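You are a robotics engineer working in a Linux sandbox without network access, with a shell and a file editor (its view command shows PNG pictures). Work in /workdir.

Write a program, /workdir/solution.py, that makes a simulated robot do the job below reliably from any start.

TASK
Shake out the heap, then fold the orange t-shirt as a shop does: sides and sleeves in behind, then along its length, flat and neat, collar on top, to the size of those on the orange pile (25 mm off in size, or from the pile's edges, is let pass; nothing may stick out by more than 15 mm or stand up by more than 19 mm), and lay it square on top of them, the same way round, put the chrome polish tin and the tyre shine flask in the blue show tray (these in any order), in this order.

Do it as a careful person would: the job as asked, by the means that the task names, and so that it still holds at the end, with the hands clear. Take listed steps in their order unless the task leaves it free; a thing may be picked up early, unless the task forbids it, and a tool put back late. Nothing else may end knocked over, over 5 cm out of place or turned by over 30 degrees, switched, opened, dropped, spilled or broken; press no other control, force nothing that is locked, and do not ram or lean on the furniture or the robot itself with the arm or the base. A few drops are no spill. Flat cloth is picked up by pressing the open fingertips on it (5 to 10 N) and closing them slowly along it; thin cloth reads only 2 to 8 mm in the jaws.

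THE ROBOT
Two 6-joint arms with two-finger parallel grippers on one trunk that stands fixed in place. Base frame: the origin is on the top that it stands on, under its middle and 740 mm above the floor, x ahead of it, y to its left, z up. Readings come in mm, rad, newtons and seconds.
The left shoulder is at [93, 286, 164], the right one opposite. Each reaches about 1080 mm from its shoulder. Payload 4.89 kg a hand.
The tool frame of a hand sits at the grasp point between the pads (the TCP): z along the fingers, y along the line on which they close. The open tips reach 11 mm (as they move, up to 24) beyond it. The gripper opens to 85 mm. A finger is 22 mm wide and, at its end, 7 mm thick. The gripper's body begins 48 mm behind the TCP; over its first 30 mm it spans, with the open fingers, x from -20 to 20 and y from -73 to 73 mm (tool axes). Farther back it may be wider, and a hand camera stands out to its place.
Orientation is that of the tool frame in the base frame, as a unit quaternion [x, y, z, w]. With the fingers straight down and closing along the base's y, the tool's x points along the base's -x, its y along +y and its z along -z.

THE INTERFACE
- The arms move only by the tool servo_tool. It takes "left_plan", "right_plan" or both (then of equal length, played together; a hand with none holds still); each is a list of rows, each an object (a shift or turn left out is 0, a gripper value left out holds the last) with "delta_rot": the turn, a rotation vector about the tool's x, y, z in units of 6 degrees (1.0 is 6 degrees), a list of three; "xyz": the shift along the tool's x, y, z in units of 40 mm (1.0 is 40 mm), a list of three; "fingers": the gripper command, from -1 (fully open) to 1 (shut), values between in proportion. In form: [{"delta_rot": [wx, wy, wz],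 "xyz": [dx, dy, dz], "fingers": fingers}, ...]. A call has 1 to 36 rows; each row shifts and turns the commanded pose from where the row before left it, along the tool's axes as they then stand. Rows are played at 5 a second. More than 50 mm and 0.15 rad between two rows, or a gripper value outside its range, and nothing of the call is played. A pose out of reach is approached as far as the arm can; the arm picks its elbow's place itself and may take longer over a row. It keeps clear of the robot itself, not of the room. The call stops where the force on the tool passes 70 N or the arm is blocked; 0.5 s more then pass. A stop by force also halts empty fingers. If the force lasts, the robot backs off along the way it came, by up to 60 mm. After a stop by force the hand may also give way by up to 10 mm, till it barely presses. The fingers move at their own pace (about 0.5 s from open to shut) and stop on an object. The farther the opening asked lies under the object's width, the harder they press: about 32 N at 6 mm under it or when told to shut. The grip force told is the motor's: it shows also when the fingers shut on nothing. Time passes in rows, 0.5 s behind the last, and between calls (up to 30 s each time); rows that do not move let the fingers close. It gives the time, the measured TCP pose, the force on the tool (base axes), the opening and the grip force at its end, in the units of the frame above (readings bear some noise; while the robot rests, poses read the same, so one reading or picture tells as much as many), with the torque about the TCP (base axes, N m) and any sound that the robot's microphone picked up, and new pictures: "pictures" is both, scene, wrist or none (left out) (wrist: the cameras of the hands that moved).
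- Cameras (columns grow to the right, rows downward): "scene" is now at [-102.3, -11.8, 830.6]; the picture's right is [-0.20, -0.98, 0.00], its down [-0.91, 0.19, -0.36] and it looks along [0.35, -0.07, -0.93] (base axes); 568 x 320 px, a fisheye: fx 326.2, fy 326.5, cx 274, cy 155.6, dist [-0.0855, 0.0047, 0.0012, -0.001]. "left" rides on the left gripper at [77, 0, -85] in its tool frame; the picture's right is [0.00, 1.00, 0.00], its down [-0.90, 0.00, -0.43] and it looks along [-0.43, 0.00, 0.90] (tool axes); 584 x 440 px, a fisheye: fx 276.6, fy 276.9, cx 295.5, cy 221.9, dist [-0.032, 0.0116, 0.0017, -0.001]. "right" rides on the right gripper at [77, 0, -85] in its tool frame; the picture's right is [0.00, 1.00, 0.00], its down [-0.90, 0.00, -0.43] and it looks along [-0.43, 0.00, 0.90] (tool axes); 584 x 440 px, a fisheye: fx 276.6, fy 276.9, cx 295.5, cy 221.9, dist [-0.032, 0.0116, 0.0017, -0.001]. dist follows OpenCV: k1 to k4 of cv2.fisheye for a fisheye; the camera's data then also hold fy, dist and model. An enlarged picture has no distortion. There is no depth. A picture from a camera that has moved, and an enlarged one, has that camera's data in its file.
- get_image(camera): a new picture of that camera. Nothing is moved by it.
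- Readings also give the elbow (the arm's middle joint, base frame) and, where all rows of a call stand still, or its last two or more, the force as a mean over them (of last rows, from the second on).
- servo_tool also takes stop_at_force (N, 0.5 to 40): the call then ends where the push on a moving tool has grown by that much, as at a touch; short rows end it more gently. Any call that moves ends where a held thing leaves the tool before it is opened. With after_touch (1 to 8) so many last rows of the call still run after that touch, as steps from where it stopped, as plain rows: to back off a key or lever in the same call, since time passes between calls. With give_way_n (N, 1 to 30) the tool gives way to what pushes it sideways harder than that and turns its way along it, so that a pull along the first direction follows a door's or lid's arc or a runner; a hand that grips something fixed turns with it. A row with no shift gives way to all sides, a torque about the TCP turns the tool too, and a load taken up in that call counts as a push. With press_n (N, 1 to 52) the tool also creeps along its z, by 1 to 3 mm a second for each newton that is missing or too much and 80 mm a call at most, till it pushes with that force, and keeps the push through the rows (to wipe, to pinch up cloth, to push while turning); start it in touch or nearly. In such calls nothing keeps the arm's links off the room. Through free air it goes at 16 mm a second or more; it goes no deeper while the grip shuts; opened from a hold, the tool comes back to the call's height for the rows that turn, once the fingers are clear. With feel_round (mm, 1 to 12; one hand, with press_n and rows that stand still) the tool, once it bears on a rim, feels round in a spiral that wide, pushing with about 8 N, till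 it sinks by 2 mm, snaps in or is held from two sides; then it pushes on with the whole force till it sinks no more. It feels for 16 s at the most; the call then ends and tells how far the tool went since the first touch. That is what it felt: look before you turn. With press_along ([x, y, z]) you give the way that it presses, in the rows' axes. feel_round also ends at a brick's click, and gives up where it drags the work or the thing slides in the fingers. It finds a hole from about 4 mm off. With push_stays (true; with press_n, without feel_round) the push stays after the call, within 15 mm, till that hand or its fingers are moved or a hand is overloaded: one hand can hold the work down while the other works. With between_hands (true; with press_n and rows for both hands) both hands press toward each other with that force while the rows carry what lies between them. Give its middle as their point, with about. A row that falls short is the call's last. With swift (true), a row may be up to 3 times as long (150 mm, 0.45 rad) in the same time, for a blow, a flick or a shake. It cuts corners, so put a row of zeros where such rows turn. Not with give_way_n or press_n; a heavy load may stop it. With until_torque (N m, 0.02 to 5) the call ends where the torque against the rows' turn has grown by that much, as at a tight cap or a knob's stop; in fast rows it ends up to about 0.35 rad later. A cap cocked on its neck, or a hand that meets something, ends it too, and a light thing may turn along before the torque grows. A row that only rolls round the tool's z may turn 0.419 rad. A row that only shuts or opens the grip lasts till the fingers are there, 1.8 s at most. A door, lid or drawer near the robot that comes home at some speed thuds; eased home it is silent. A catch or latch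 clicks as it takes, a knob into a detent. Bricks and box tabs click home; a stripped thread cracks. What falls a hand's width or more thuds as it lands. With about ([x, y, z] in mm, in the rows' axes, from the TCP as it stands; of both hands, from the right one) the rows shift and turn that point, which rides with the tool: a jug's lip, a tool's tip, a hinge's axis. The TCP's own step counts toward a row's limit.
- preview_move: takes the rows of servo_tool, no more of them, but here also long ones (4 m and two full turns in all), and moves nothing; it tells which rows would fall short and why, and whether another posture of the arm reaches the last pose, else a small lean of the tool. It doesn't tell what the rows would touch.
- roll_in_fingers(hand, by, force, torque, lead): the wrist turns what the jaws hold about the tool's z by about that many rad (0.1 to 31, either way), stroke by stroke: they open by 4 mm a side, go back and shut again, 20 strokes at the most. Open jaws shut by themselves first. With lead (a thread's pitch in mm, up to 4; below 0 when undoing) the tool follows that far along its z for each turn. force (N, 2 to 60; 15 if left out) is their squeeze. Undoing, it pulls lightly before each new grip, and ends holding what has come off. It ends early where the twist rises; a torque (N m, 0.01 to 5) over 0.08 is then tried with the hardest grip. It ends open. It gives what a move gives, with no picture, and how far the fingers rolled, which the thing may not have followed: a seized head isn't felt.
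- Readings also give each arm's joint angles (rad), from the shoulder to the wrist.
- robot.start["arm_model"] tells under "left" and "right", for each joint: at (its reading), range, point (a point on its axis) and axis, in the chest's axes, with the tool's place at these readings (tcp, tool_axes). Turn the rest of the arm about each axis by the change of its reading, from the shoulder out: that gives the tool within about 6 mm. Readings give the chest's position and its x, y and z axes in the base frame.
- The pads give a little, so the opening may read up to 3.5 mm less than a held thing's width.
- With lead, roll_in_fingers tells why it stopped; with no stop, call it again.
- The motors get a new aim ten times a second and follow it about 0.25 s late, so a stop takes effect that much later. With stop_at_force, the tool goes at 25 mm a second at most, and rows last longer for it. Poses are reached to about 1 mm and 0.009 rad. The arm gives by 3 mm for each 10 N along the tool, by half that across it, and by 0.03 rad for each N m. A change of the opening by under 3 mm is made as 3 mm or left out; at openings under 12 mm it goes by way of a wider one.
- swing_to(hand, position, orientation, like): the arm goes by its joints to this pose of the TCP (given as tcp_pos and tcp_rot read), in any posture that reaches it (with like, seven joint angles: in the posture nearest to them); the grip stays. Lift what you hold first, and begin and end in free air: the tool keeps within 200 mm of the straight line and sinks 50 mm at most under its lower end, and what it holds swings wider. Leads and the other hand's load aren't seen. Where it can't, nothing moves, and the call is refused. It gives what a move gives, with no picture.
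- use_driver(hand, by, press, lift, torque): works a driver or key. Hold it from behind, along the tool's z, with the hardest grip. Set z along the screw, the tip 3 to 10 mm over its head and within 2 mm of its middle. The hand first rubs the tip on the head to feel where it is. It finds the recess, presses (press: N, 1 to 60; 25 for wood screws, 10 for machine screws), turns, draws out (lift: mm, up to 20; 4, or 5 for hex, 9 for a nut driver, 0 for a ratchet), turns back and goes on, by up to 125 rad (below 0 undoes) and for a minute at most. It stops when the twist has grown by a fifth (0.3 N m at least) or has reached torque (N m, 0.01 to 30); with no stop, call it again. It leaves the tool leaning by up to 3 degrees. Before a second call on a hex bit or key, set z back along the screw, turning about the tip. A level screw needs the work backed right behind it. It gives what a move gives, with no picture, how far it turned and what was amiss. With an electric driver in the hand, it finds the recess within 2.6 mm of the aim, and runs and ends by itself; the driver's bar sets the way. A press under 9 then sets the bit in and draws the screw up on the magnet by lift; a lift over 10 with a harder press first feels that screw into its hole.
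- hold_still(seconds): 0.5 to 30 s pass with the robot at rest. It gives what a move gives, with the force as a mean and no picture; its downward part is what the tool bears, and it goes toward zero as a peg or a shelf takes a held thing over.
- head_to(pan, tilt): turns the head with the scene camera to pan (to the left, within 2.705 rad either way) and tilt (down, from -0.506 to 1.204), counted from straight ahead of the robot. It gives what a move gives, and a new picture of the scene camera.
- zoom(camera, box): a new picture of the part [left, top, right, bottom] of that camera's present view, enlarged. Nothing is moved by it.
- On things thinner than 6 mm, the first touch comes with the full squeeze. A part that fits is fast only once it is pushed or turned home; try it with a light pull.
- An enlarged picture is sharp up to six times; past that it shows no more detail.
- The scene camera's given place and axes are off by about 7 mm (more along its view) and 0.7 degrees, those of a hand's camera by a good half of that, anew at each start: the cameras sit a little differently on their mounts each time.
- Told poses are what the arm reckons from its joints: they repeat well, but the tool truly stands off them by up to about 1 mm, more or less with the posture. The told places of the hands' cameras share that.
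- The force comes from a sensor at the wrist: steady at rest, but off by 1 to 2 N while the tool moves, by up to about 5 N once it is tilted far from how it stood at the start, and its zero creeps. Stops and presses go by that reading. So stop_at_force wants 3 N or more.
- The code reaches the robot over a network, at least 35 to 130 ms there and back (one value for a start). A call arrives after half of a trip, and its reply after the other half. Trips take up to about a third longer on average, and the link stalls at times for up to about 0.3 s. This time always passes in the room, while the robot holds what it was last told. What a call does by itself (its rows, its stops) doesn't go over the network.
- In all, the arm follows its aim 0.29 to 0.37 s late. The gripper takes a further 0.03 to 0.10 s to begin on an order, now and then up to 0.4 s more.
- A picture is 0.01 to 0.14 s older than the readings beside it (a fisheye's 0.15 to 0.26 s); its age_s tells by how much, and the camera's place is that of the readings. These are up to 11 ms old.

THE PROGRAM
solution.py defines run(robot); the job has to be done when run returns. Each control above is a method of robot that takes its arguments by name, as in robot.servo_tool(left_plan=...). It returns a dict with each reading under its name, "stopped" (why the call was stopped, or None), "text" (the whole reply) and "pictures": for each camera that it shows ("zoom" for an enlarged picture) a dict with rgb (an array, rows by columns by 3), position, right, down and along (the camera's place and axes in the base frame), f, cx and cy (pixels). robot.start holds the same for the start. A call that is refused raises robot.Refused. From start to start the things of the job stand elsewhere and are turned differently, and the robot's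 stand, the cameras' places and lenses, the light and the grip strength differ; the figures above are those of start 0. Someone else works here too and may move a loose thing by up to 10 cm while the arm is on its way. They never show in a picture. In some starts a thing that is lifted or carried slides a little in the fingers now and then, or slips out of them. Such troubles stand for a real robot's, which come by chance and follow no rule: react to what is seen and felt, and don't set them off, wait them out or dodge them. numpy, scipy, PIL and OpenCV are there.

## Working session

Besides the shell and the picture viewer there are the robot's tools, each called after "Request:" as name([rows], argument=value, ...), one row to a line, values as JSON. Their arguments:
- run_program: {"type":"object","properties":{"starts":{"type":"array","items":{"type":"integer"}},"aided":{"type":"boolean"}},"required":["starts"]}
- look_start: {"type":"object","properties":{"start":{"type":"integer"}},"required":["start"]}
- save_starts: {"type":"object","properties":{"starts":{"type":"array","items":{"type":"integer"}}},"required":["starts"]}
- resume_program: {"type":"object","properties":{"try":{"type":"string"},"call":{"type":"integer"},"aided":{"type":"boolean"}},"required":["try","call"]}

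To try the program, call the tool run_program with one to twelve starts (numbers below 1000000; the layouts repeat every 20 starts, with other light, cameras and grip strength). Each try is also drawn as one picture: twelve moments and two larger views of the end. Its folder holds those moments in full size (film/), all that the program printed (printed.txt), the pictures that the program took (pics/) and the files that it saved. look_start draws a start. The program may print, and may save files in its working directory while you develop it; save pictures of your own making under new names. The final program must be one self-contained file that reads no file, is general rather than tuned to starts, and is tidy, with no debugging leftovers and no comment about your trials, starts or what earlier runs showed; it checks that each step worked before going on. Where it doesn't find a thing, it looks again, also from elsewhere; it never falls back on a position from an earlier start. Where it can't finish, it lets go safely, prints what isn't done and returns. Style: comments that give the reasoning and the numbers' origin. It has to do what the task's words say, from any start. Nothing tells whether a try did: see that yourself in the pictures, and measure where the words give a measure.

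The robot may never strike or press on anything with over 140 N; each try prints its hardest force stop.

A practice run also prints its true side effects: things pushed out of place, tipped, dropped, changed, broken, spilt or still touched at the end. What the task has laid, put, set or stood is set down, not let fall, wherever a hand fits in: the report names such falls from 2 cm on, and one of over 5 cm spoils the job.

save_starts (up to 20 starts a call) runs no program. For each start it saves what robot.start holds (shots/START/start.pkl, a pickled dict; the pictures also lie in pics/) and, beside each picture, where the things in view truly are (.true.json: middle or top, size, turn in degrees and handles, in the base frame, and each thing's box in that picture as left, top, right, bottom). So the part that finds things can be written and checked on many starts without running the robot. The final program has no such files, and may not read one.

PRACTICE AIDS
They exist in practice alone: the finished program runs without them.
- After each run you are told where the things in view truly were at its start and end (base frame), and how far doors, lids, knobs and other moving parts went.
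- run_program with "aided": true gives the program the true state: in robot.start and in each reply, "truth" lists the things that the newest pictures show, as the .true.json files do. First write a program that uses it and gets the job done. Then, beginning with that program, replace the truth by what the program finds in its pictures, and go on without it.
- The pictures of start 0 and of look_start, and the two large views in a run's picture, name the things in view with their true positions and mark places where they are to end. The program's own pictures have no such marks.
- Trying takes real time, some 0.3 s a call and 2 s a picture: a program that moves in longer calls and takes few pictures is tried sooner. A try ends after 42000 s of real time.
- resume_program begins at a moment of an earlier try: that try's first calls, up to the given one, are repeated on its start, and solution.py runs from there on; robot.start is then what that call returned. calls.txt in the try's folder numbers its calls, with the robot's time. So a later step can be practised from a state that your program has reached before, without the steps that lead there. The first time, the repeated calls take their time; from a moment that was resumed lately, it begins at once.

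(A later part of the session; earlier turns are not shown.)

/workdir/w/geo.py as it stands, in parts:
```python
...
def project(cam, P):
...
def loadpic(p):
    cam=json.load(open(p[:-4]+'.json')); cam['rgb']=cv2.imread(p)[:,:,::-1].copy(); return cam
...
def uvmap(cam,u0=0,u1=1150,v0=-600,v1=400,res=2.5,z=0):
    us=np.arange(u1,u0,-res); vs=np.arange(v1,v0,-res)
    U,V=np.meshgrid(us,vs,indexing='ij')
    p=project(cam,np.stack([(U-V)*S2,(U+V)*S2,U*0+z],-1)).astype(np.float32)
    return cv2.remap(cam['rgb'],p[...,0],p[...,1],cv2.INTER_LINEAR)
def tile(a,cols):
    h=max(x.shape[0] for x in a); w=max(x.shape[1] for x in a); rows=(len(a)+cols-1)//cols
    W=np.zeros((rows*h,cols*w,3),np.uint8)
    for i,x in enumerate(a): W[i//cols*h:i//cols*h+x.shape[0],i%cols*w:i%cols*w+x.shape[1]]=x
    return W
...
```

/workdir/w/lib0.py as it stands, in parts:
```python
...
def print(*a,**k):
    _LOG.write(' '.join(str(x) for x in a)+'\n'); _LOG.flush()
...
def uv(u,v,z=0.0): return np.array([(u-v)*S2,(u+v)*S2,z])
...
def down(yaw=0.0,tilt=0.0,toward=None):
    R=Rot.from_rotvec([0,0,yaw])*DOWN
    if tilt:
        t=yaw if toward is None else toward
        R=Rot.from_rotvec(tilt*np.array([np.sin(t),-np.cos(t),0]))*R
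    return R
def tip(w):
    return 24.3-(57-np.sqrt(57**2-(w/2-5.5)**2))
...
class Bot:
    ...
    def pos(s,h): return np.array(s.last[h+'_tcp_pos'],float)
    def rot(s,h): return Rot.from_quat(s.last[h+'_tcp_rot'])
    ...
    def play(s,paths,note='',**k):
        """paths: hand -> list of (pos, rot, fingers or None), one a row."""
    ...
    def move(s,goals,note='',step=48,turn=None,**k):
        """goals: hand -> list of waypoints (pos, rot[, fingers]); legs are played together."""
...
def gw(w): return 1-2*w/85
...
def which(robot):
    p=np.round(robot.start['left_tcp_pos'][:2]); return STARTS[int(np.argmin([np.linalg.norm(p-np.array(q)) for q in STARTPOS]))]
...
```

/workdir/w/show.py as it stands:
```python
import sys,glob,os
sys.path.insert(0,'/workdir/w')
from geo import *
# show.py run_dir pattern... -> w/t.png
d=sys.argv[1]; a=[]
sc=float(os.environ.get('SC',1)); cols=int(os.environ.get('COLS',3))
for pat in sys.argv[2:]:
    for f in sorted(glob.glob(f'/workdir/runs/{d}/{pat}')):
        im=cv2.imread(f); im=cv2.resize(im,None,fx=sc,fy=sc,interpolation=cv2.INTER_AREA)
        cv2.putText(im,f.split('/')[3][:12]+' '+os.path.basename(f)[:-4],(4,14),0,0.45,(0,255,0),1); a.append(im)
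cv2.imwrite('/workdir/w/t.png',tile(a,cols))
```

View /workdir/w/t1.png

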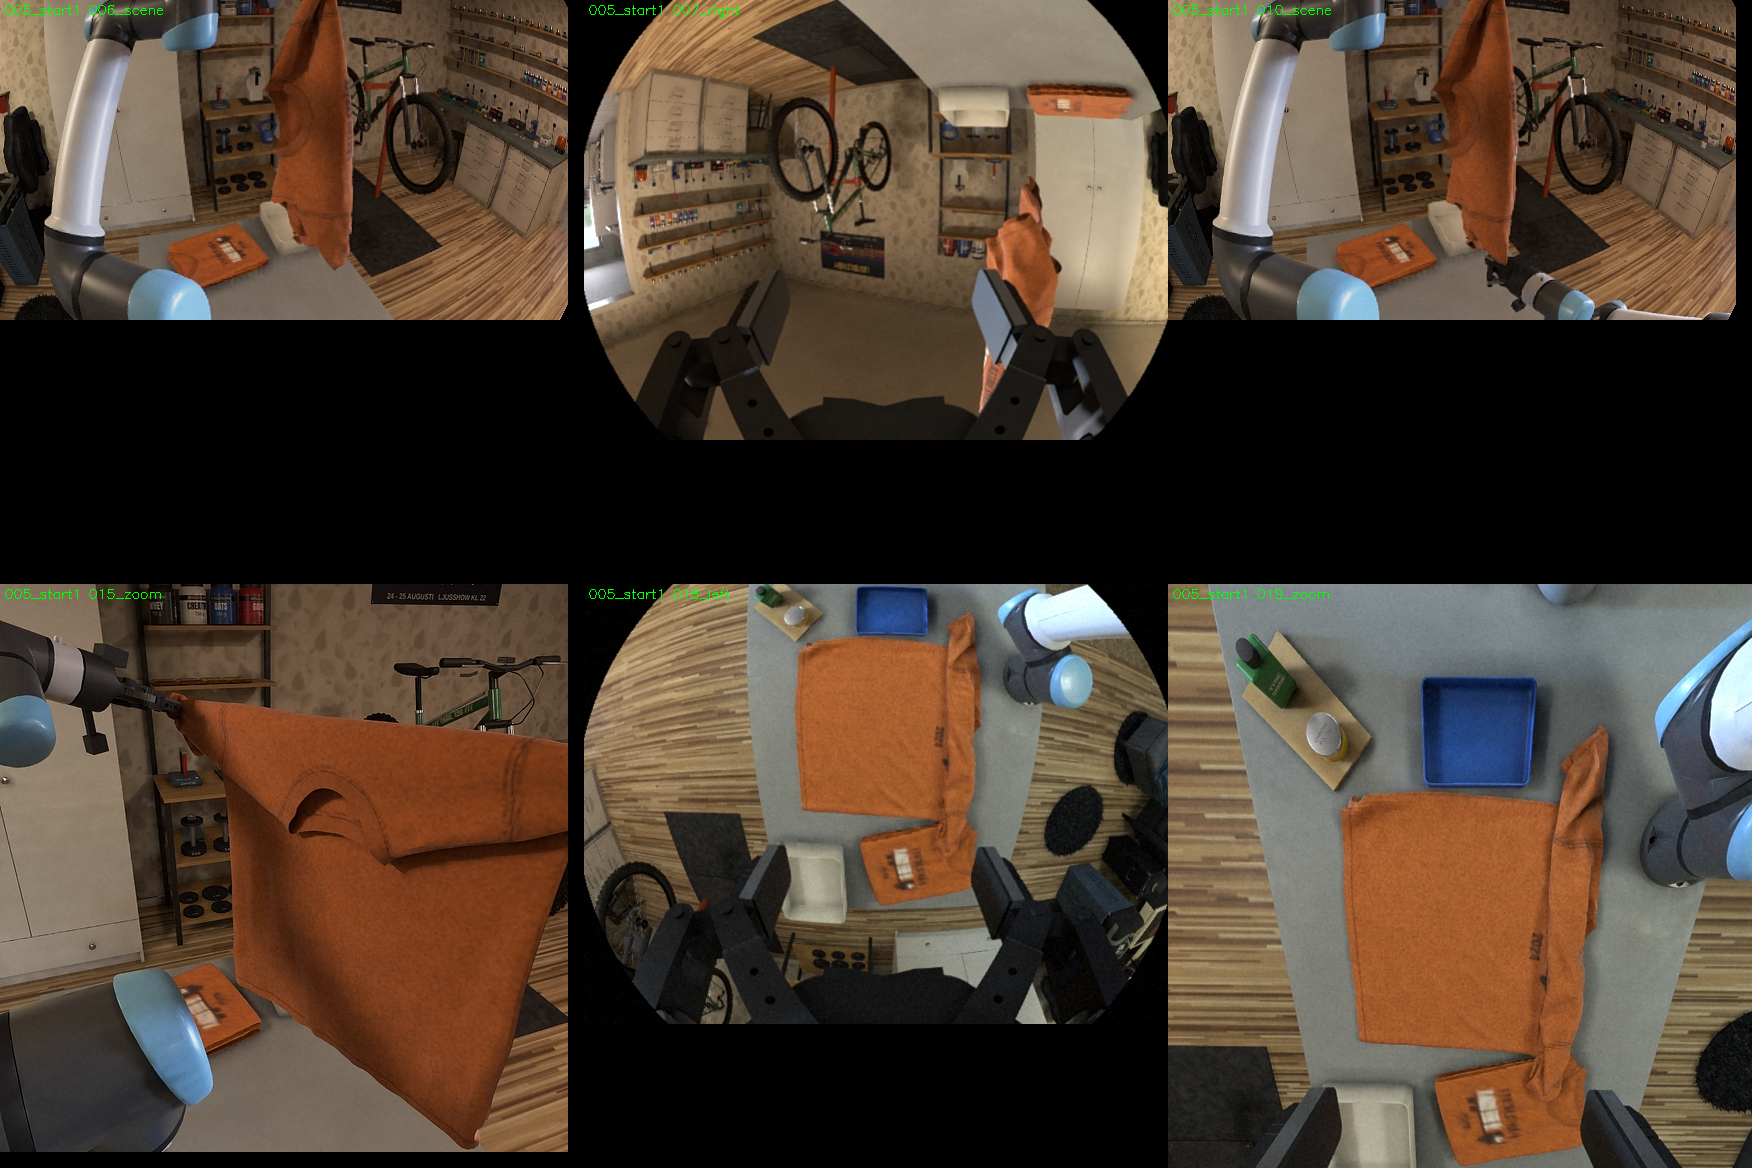

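View /workdir/w/t.png

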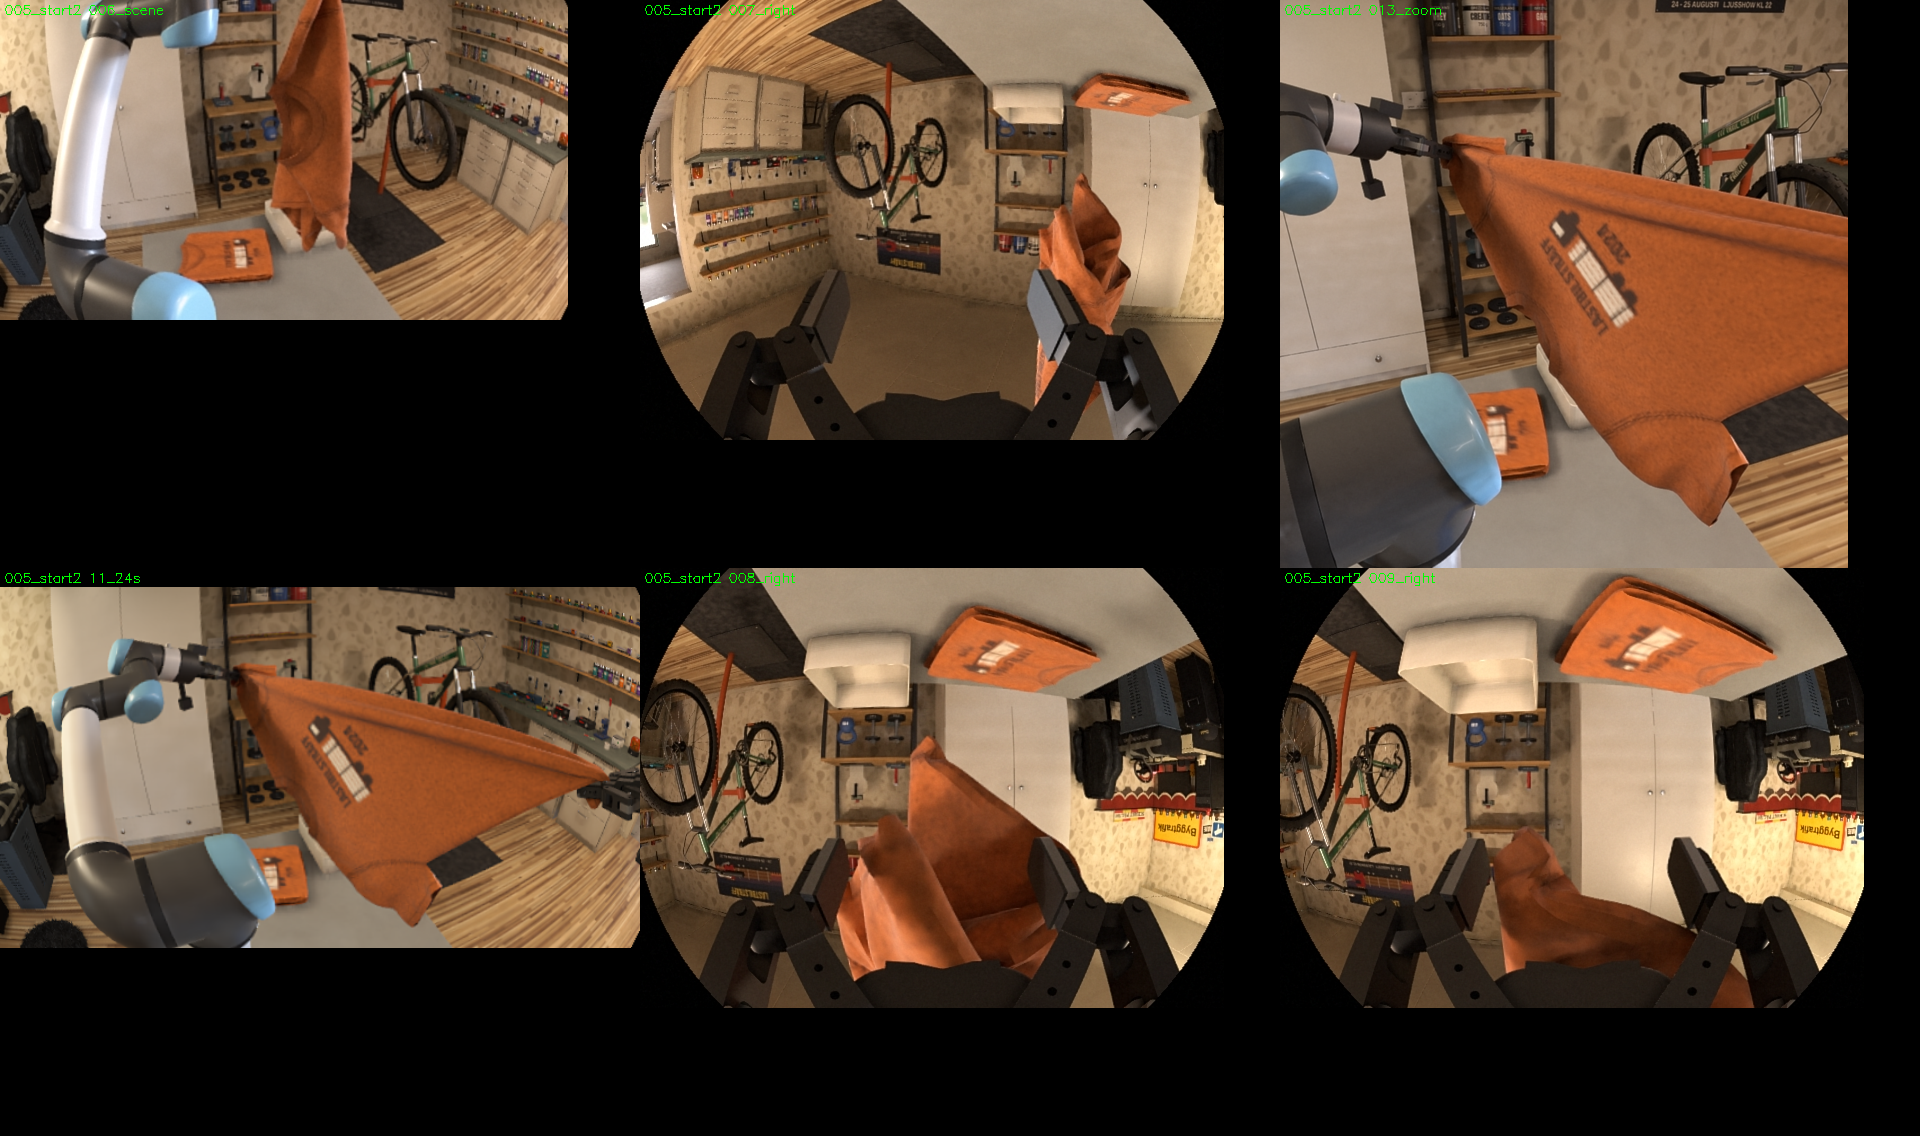

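```bash
cd /workdir
cat > w/e3.py <<'EOF'
def rows_for(b,h,path):
    p0,R0=b.pos(h),b.rot(h); rows=[]
    for p,R in path:
        rows.append({'xyz':[float(x) for x in R0.inv().apply(p-p0)/40],'delta_rot':[float(x) for x in (R0.inv()*R).as_rotvec()/np.radians(6)]}); p0,R0=p,R
    return rows
def run(robot):
    b=Bot(robot); n=which(robot); print('start',n)
    for th in robot.start['truth']: b.T[th['name']]=th
    if n in (0,1,2):
        yaw={0:-45,1:135,2:45}[n]
        b.move({'right':(uv(0,-500,400),down(0))},step=120)
        if n==1: b.move({'left':[(uv(500,-150,300),down(np.radians(-100))),(uv(500,-150,300),down(np.radians(-215)))]},step=120); yaw=-225
        else: b.move({'left':(uv(500,-150,300),down(np.radians(yaw)))},step=120)
        print(b.last['left_joint angles'])
        for tilt in (0,15,30,45):
            R=down(np.radians(yaw),np.radians(tilt),np.radians(135))
            for z in (25,250):
                for u in (280,340,400,460,520,580):
                    path=[(uv(u,-100,z),R)]+[(uv(u,v,z),R) for v in range(-90,260,10)]
                    o=robot.preview_move(left_plan=rows_for(b,'left',path))
                    print('tilt',tilt,'z',z,'u',u,o['text'].replace('\n',' | ')[:330])
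    elif n==3:
        b.move({'left':(uv(700,300,400),down(np.pi/4))},step=120)
        b.move({'right':(uv(300,-300,300),down(np.pi/4))},step=120)
        for tilt in (0,10,20,30,45):
            R=down(np.radians(45),np.radians(tilt))
            for z in (25,250):
                for v in (-420,-200,0,150):
                    path=[(uv(u,v,z),R) for u in range(450,810,10)]
                    o=robot.preview_move(right_plan=rows_for(b,'right',path))
                    print('tilt',tilt,'z',z,'v',v,o['text'].replace('\n',' | ')[:230])
    else:
        # finger timing, then is the pile loose?
        b.move({'left':(uv(900,0,400),down(np.pi/4))},step=120,pictures='wrist')
        P,R=b.pos('left'),b.rot('left')
        b.play({'left':[(P,R,1)]},'shut 1 row'); b.play({'left':[(P,R,-1)]},'open 1 row')
        b.play({'left':[(P+[0,0,.5*i],R,1) for i in (1,2,3)]},'shut 3 moving'); b.play({'left':[(P,R,-1)]},'open moving')
        b.play({'left':[(P+[0,0,.5*i],R,1) for i in (1,)]},'shut 1 moving'); b.play({'left':[(P,R,gw(40))]},'open 40')
        t=b.T['folded orange t-shirt']; c=np.array(t['centre']); a=np.radians(t['yaw']); d=np.array([np.cos(a),np.sin(a),0]); c[2]=0
        R=down(a)
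        b.move({'left':[(c+d*175+[0,0,120],R,-1),(c+d*175+[0,0,17],R)]},'behind',step=48,pictures='wrist')
        b.move({'left':(c+d*125+[0,0,17],R)},'pull',step=10,stop_at_force=12,pictures='wrist')
        b.move({'left':[(b.pos('left')+d*15,R),(uv(900,0,400),R)]},'up',pictures='wrist')
        print(b.last['truth'])
        # touch the bare table for its height and the finger's length
        for w in (85,40,20):
            b.move({'left':[(uv(560,100,150),down(np.pi/4),gw(w)),(uv(560,100,tip(w)+8),down(np.pi/4))]},'over',step=48)
            b.move({'left':(uv(560,100,tip(w)-8),down(np.pi/4))},'touch',step=3,stop_at_force=5); print(b.pos('left'),tip(w))
EOF
cat w/lib0.py w/e3.py > solution.py
```

```text
(no output)
```

Request:
run_program(starts=[0,1,2,3,6], aided=true)

```text
start 0: the program ran to its end; ended at 5 s after 50 calls; force stops 0; side effects: none; picture: runs/006_start0/film.png
truly, at the start (base frame, mm): orange t-shirt middle [519.0, 262.0, 44.0], its own corners (two of the hem, then the upper outer ends) [[447.0, 323.0, 4.0], [540.0, 268.0, 2.0], [374.0, 230.0, 12.0], [513.0, 353.0, 1.0]], the middle of its top edge [574.0, 162.0, 5.0], 12% lying open; chrome polish tin middle [289.0, -126.0, 28.0], turned -173.0 degrees; meet tray top [196.0, 72.0, 4.0], turned 42.0 degrees; tyre shine flask middle [300.0, -215.0, 62.0], turned -173.0 degrees; folded orange t-shirt middle [586.0, 616.0, 29.0], turned 45.0 degrees; folded orange t-shirt middle [594.0, 616.0, 10.0], turned 42.0 degrees; polish board middle [295.0, -170.0, 5.0], turned -173.0 degrees
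truly, at the end (base frame, mm): orange t-shirt middle [519.0, 262.0, 44.0], its own corners (two of the hem, then the upper outer ends) [[447.0, 323.0, 4.0], [540.0, 268.0, 2.0], [374.0, 230.0, 12.0], [513.0, 353.0, 1.0]], the middle of its top edge [574.0, 162.0, 5.0], 12% lying open; chrome polish tin middle [289.0, -126.0, 28.0], turned -173.0 degrees; meet tray top [196.0, 72.0, 4.0], turned 42.0 degrees; tyre shine flask middle [300.0, -215.0, 62.0], turned -173.0 degrees; blue show tray middle [196.0, 72.0, 15.0], turned 42.0 degrees; polish board middle [295.0, -170.0, 5.0], turned -173.0 degrees

start 1: the program ran to its end; ended at 9 s after 50 calls; force stops 0; side effects: none; picture: runs/006_start1/film.png
truly, at the start (base frame, mm): orange t-shirt middle [590.0, 262.0, 44.0], its own corners (two of the hem, then the upper outer ends) [[518.0, 323.0, 4.0], [611.0, 268.0, 2.0], [444.0, 230.0, 12.0], [583.0, 353.0, 1.0]], the middle of its top edge [645.0, 162.0, 5.0], 12% lying open; chrome polish tin middle [396.0, -99.0, 28.0], turned -179.0 degrees; meet tray top [226.0, 59.0, 4.0], turned 45.0 degrees; tyre shine flask middle [397.0, -189.0, 62.0], turned -179.0 degrees; polish board middle [396.0, -144.0, 5.0], turned -179.0 degrees; folded orange t-shirt middle [649.0, 654.0, 29.0], turned 59.0 degrees
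truly, at the end (base frame, mm): orange t-shirt middle [590.0, 262.0, 44.0], its own corners (two of the hem, then the upper outer ends) [[518.0, 323.0, 4.0], [611.0, 268.0, 2.0], [444.0, 230.0, 12.0], [583.0, 353.0, 1.0]], the middle of its top edge [645.0, 162.0, 5.0], 12% lying open; chrome polish tin middle [396.0, -99.0, 28.0], turned -179.0 degrees; meet tray top [226.0, 59.0, 4.0], turned 45.0 degrees; tyre shine flask middle [397.0, -189.0, 62.0], turned -179.0 degrees; blue show tray middle [226.0, 59.0, 15.0], turned 45.0 degrees; polish board middle [396.0, -144.0, 5.0], turned -179.0 degrees

start 2: the program ran to its end; ended at 9 s after 50 calls; force stops 0; side effects: none; picture: runs/006_start2/film.png
truly, at the start (base frame, mm): orange t-shirt middle [590.0, 262.0, 44.0], its own corners (two of the hem, then the upper outer ends) [[518.0, 323.0, 4.0], [611.0, 268.0, 2.0], [444.0, 230.0, 12.0], [583.0, 353.0, 1.0]], the middle of its top edge [645.0, 162.0, 5.0], 12% lying open; chrome polish tin middle [373.0, -91.0, 28.0], turned -140.0 degrees; meet tray top [221.0, 37.0, 4.0], turned 14.0 degrees; tyre shine flask middle [431.0, -160.0, 62.0], turned -140.0 degrees; polish board middle [402.0, -125.0, 5.0], turned -140.0 degrees
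truly, at the end (base frame, mm): orange t-shirt middle [590.0, 262.0, 44.0], its own corners (two of the hem, then the upper outer ends) [[518.0, 323.0, 4.0], [611.0, 268.0, 2.0], [444.0, 230.0, 12.0], [583.0, 353.0, 1.0]], the middle of its top edge [645.0, 162.0, 5.0], 12% lying open; chrome polish tin middle [373.0, -91.0, 28.0], turned -140.0 degrees; meet tray top [221.0, 37.0, 4.0], turned 14.0 degrees; tyre shine flask middle [431.0, -160.0, 62.0], turned -140.0 degrees; blue show tray middle [221.0, 37.0, 15.0], turned 14.0 degrees

start 3: the program ran to its end; ended at 6 s after 42 calls; force stops 0; side effects: none; picture: runs/006_start3/film.png
truly, at the start (base frame, mm): orange t-shirt middle [519.0, 333.0, 44.0], its own corners (two of the hem, then the upper outer ends) [[447.0, 393.0, 4.0], [540.0, 338.0, 2.0], [374.0, 301.0, 12.0], [513.0, 424.0, 1.0]], the middle of its top edge [574.0, 233.0, 5.0], 12% lying open; chrome polish tin middle [368.0, 18.0, 28.0], turned 176.0 degrees; meet tray top [174.0, 84.0, 4.0], turned 45.0 degrees; tyre shine flask middle [362.0, -72.0, 62.0], turned 176.0 degrees; polish board middle [365.0, -27.0, 5.0], turned 176.0 degrees; folded orange t-shirt middle [616.0, 715.0, 29.0], turned 44.0 degrees; folded orange t-shirt middle [624.0, 715.0, 10.0], turned 41.0 degrees
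truly, at the end (base frame, mm): orange t-shirt middle [519.0, 333.0, 44.0], its own corners (two of the hem, then the upper outer ends) [[447.0, 393.0, 4.0], [540.0, 338.0, 2.0], [374.0, 301.0, 12.0], [513.0, 424.0, 1.0]], the middle of its top edge [574.0, 233.0, 5.0], 12% lying open; chrome polish tin middle [368.0, 18.0, 28.0], turned 176.0 degrees; meet tray top [174.0, 84.0, 4.0], turned 45.0 degrees; tyre shine flask middle [362.0, -72.0, 62.0], turned 176.0 degrees; polish board middle [365.0, -27.0, 5.0], turned 176.0 degrees; blue show tray middle [174.0, 84.0, 15.0], turned 45.0 degrees

start 6: the program ran to its end; ended at 30 s after 16 calls; force stops 0; side effects: none; picture: runs/006_start6/film.png
truly, at the start (base frame, mm): orange t-shirt middle [570.0, 218.0, 44.0], its own corners (two of the hem, then the upper outer ends) [[642.0, 158.0, 4.0], [549.0, 213.0, 2.0], [715.0, 250.0, 12.0], [576.0, 128.0, 1.0]], the middle of its top edge [515.0, 318.0, 5.0], 12% lying open; chrome polish tin middle [407.0, -196.0, 28.0], turned 41.0 degrees; meet tray top [224.0, 68.0, 4.0], turned 18.0 degrees; tyre shine flask middle [348.0, -128.0, 62.0], turned 41.0 degrees; polish board middle [378.0, -162.0, 5.0], turned 41.0 degrees
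truly, at the end (base frame, mm): orange t-shirt middle [570.0, 218.0, 44.0], its own corners (two of the hem, then the upper outer ends) [[642.0, 158.0, 4.0], [549.0, 213.0, 2.0], [715.0, 250.0, 12.0], [576.0, 128.0, 1.0]], the middle of its top edge [515.0, 318.0, 5.0], 12% lying open; chrome polish tin middle [407.0, -196.0, 28.0], turned 41.0 degrees; meet tray top [224.0, 68.0, 4.0], turned 18.0 degrees; tyre shine flask middle [348.0, -128.0, 62.0], turned 41.0 degrees; polish board middle [378.0, -162.0, 5.0], turned 41.0 degrees; folded orange t-shirt middle [656.0, 642.0, 29.0], turned 48.0 degrees; folded orange t-shirt middle [665.0, 643.0, 10.0], turned 45.0 degrees; blue show tray middle [224.0, 68.0, 15.0], turned 18.0 degrees
```

```bash
cd /workdir; grep "^tilt" runs/006_start0/log.txt | head -3; grep -v "^      T" runs/006_start6/log.txt | cut -c1-130 | grep -v "^\[{"; grep -o "'folded[^}]*" runs/006_start6/log.txt; python3 - <<'EOF'
import re
for s in (0,1,2,3):
    print('start',s); cur=None
    for l in open(f'runs/006_start{s}/log.txt'):
        if not l.startswith('tilt'): continue
        t=l.split(); key=(t[1],t[3]); m=re.search(r'row (\d+)',l)
        if key!=cur: print('\n tilt,z',key,end=': '); cur=key
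        r=int(m.group(1)) if m else 99
        lim=(-100+10*(r-2)) if s<3 else 450+10*(r-2)
        print(f'{t[4]}={t[5]}->{lim if r>1 else "X"}',end='  ')
    print()
EOF
```

```text
tilt 0 z 25 u 280 left hand would fall short: row 13, 14, 15, 16, 17, 18, 19, 20, 21, 22, 23, 24, 25, 26, 27, 28, 29, 30, 31, 32, 33, 34, 35, 36 (row 13: the arm would meet the robot's body; short by 9.0 mm and 0.0 rad; no clear posture reaches the last pose from here)
tilt 0 z 25 u 340 left hand would fall short: row 12, 13, 14, 15, 16, 17, 18, 19, 20, 21, 22, 23, 24, 25, 26, 27, 28, 29, 30, 31, 32, 33, 34, 35, 36 (row 12: the arm would meet the robot's body; short by 5.0 mm and 0.0 rad; no clear posture reaches the last pose from here)
tilt 0 z 25 u 400 left hand would fall short: row 13, 14, 15, 16, 17, 18, 19, 20, 21, 22, 23, 24, 25, 26, 27, 28, 29, 30, 31, 32, 33, 34, 35, 36 (row 13: the arm would meet the robot's body; short by 9.0 mm and 0.0 rad; no clear posture reaches the last pose from here)
start 6
  1 servo_tool                wall   2.4 t=1.6 L[636 638 400] w85.2 F[0.4, -0.9, 0.1] R[ 549 -117  303] w85.2 F[-0.1, -0.1, -0.1] 
  2 servo_tool shut 1 row     wall   1.2 t=2.9 L[636 637 400] w0.0 F[0.3, -0.6, -0.4] R[ 548 -118  303] w85.2 F[0.0, -0.2, -0.1] 
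  3 servo_tool open 1 row     wall   1.2 t=4.4 L[636 637 400] w85.2 F[-0.2, -0.5, 0.1] R[ 548 -118  303] w85.2 F[0.0, 0.0, -0.3] 
  4 servo_tool shut 3 moving  wall   1.1 t=5.7 L[637 638 401] w0.0 F[-0.4, -0.3, -0.2] R[ 548 -118  303] w85.2 F[-0.3, -0.1, 0.1] 
  5 servo_tool open moving    wall   1.7 t=7.2 L[636 637 400] w85.2 F[-0.1, -0.2, -0.2] R[ 548 -118  303] w85.2 F[-0.1, 0.1, -0.1]
  6 servo_tool shut 1 moving  wall   0.7 t=8.1 L[635 638 399] w0.0 F[0.2, -0.2, 0.1] R[ 548 -118  303] w85.2 F[0.0, 0.1, 0.2] 
  7 servo_tool open 40        wall   1.2 t=9.6 L[637 638 400] w40.0 F[-0.2, -0.1, 0.0] R[ 548 -118  303] w85.2 F[0.0, 0.0, 0.1] 
  8 servo_tool behind         wall   3.2 t=12.5 L[799 792  17] w84.8 F[-0.3, -0.5, -0.1] R[ 548 -118  303] w85.2 F[-0.1, 0.2, -0.2
  9 servo_tool pull           wall   4.4 t=15.2 L[765 758  17] w84.8 F[0.7, 1.0, -0.7] R[ 548 -118  303] w85.2 F[-0.4, -0.1, -0.1]
 10 servo_tool up             wall   3.3 t=17.9 L[639 635 400] w84.8 F[-0.1, -0.5, -0.3] R[ 548 -118  303] w85.2 F[-0.2, 0.0, -0.2
 11 servo_tool over           wall   3.5 t=21.3 L[324 466  20] w84.8 F[-0.2, -0.4, -0.3] R[ 548 -118  303] w85.2 F[-0.2, 0.1, -0.2
 12 servo_tool touch          wall   1.6 t=22.9 L[325 466  11] w84.8 F[-0.8, 0.2, 1.1] R[ 548 -118  303] w85.2 F[-0.2, -0.1, -0.2]
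[325.1 465.9  11. ] 10.658966777357602
 13 servo_tool over           wall   1.8 t=24.8 L[325 467  30] w40.4 F[0.0, 0.0, -0.5] R[ 548 -118  303] w85.2 F[-0.1, -0.1, 0.1] 
 14 servo_tool touch          wall   2.2 t=26.4 L[326 466  22] w40.4 F[0.5, 0.2, 0.7] R[ 548 -118  303] w85.2 F[-0.2, -0.1, -0.1] 
[325.5 466.5  22.3] 22.42485827646181
 15 servo_tool over           wall   1.8 t=28.2 L[325 467  32] w20.4 F[0.6, 0.1, -0.1] R[ 548 -118  303] w85.2 F[-0.1, 0.1, -0.2] 
 16 servo_tool touch          wall   1.7 t=30.0 L[326 467  24] w20.4 F[0.1, -0.2, 0.8] R[ 548 -118  303] w85.2 F[-0.2, 0.1, 0.0] s
[326.  467.4  24. ] 24.122090774627434
'folded orange t-shirt', 'centre': [656.0, 642.0, 29.0], 'size': [286.0, 372.0, 20.0], 'yaw': 48.0, 'tilt': 0, 'foot_top_z': [20.0, 39.0]
'folded orange t-shirt', 'centre': [665.0, 643.0, 10.0], 'size': [286.0, 372.0, 20.0], 'yaw': 45.0, 'tilt': 0, 'foot_top_z': [0.0, 20.0]
start 0

 tilt,z ('0', '25'): u=280->10  u=340->0  u=400->10  u=460->30  u=520->80  u=580->180  
 tilt,z ('0', '250'): u=280->120  u=340->100  u=400->110  u=460->110  u=520->870  u=580->870  
 tilt,z ('15', '25'): u=280->70  u=340->80  u=400->80  u=460->100  u=520->140  u=580->220  
 tilt,z ('15', '250'): u=280->150  u=340->140  u=400->170  u=460->170  u=520->870  u=580->870  
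 tilt,z ('30', '25'): u=280->110  u=340->130  u=400->140  u=460->150  u=520->180  u=580->870  
 tilt,z ('30', '250'): u=280->160  u=340->190  u=400->180  u=460->230  u=520->870  u=580->870  
 tilt,z ('45', '25'): u=280->140  u=340->150  u=400->140  u=460->170  u=520->220  u=580->870  
 tilt,z ('45', '250'): u=280->170  u=340->190  u=400->180  u=460->870  u=520->870  u=580->870  
start 1

 tilt,z ('0', '25'): u=280->X  u=340->X  u=400->X  u=460->X  u=520->X  u=580->X  
 tilt,z ('0', '250'): u=280->X  u=340->X  u=400->X  u=460->X  u=520->X  u=580->X  
 tilt,z ('15', '25'): u=280->X  u=340->X  u=400->X  u=460->X  u=520->X  u=580->X  
 tilt,z ('15', '250'): u=280->X  u=340->X  u=400->X  u=460->X  u=520->X  u=580->X  
 tilt,z ('30', '25'): u=280->X  u=340->X  u=400->X  u=460->X  u=520->X  u=580->X  
 tilt,z ('30', '250'): u=280->X  u=340->X  u=400->X  u=460->X  u=520->X  u=580->X  
 tilt,z ('45', '25'): u=280->X  u=340->X  u=400->X  u=460->X  u=520->X  u=580->X  
 tilt,z ('45', '250'): u=280->X  u=340->X  u=400->X  u=460->X  u=520->X  u=580->X  
start 2

 tilt,z ('0', '25'): u=280->10  u=340->0  u=400->10  u=460->30  u=520->80  u=580->170  
 tilt,z ('0', '250'): u=280->110  u=340->120  u=400->110  u=460->100  u=520->180  u=580->870  
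 tilt,z ('15', '25'): u=280->90  u=340->80  u=400->80  u=460->100  u=520->130  u=580->210  
 tilt,z ('15', '250'): u=280->170  u=340->140  u=400->170  u=460->170  u=520->240  u=580->870  
 tilt,z ('30', '25'): u=280->120  u=340->100  u=400->120  u=460->150  u=520->180  u=580->870  
 tilt,z ('30', '250'): u=280->190  u=340->180  u=400->220  u=460->220  u=520->870  u=580->870  
 tilt,z ('45', '25'): u=280->130  u=340->110  u=400->130  u=460->190  u=520->220  u=580->870  
 tilt,z ('45', '250'): u=280->190  u=340->190  u=400->210  u=460->870  u=520->870  u=580->870  
start 3

 tilt,z ('0', '25'): v=-420->660  v=-200->650  v=0->600  v=150->X  
 tilt,z ('0', '250'): v=-420->600  v=-200->590  v=0->X  v=150->X  
 tilt,z ('10', '25'): v=-420->710  v=-200->700  v=0->640  v=150->X  
 tilt,z ('10', '250'): v=-420->650  v=-200->640  v=0->X  v=150->X  
 tilt,z ('20', '25'): v=-420->740  v=-200->740  v=0->450  v=150->X  
 tilt,z ('20', '250'): v=-420->700  v=-200->690  v=0->X  v=150->X  
 tilt,z ('30', '25'): v=-420->770  v=-200->770  v=0->480  v=150->X  
 tilt,z ('30', '250'): v=-420->740  v=-200->730  v=0->X  v=150->X  
 tilt,z ('45', '25'): v=-420->1420  v=-200->1420  v=0->550  v=150->X  
 tilt,z ('45', '250'): v=-420->790  v=-200->780  v=0->X  v=150->X  
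```

```bash
cd /workdir
cd w; python3 -c "
from geo import *
def plane(cam,o,ex,ey,w,h,res=1.0):
    X,Y=np.meshgrid(np.arange(0,w,res),np.arange(0,h,res))
    p=project(cam,o+X[...,None]*ex+Y[...,None]*ey).astype(np.float32)
    return cv2.remap(cam['rgb'],p[...,0],p[...,1],cv2.INTER_LINEAR)[:,:,::-1].copy()
def g(im):
    for k in range(0,1000,100):
        cv2.line(im,(k,0),(k,1000),(255,255,0),1); cv2.line(im,(0,k),(1000,k),(255,255,0),1)
    return im
L=np.array([600,580,720.]);R=np.array([345,-140,720.]); d=(R-L)/np.linalg.norm(R-L)
log=pickle.load(open('../runs/005_start2/log.pkl','rb')); o=log[-1][3]; print([ (l[3].get('left_tcp_pos'),l[3].get('right_tcp_pos')) for l in log[-2:]])
o=log[-2][3]; L=np.array(o['left_tcp_pos']);R=np.array(o['right_tcp_pos']); d=(R-L)/np.linalg.norm(R-L); print(np.linalg.norm(R-L))
a=plane(loadpic('../runs/005_start2/pics/012_scene.png'),L-100*d+[0,0,100],d,np.array([0,0,-1.]),900,600)
z=plane(loadpic('../runs/005_start2/pics/013_zoom.png'),L-100*d+[0,0,100],d,np.array([0,0,-1.]),900,600); a[z.sum(2)>0]=z[z.sum(2)>0]
L=np.array([572,539,780.]);R=np.array([348,-101,780.]); d=(R-L)/np.linalg.norm(R-L)
b=plane(loadpic('../runs/005_start1/pics/014_scene.png'),L-100*d+[0,0,100],d,np.array([0,0,-1.]),900,600)
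z=plane(loadpic('../runs/005_start1/pics/015_zoom.png'),L-100*d+[0,0,100],d,np.array([0,0,-1.]),900,600); b[z.sum(2)>0]=z[z.sum(2)>0]
c=uvmap(loadpic('../runs/004_start5/pics/003_zoom.png'),650,1150,-300,300,1.0,z=39)[:,:,::-1].copy()
e=uvmap(loadpic('../runs/005_start1/pics/019_zoom.png'),200,800,-500,300,1.0,z=3)[:,:,::-1].copy()
cv2.imwrite('t.png',tile([g(a),g(b),g(c),g(e)],2))
"
```

```text
[([587.4, 581.1, 720.9], [332.9, -143.8, 720.3]), (None, None)]
768.2776971902804
```

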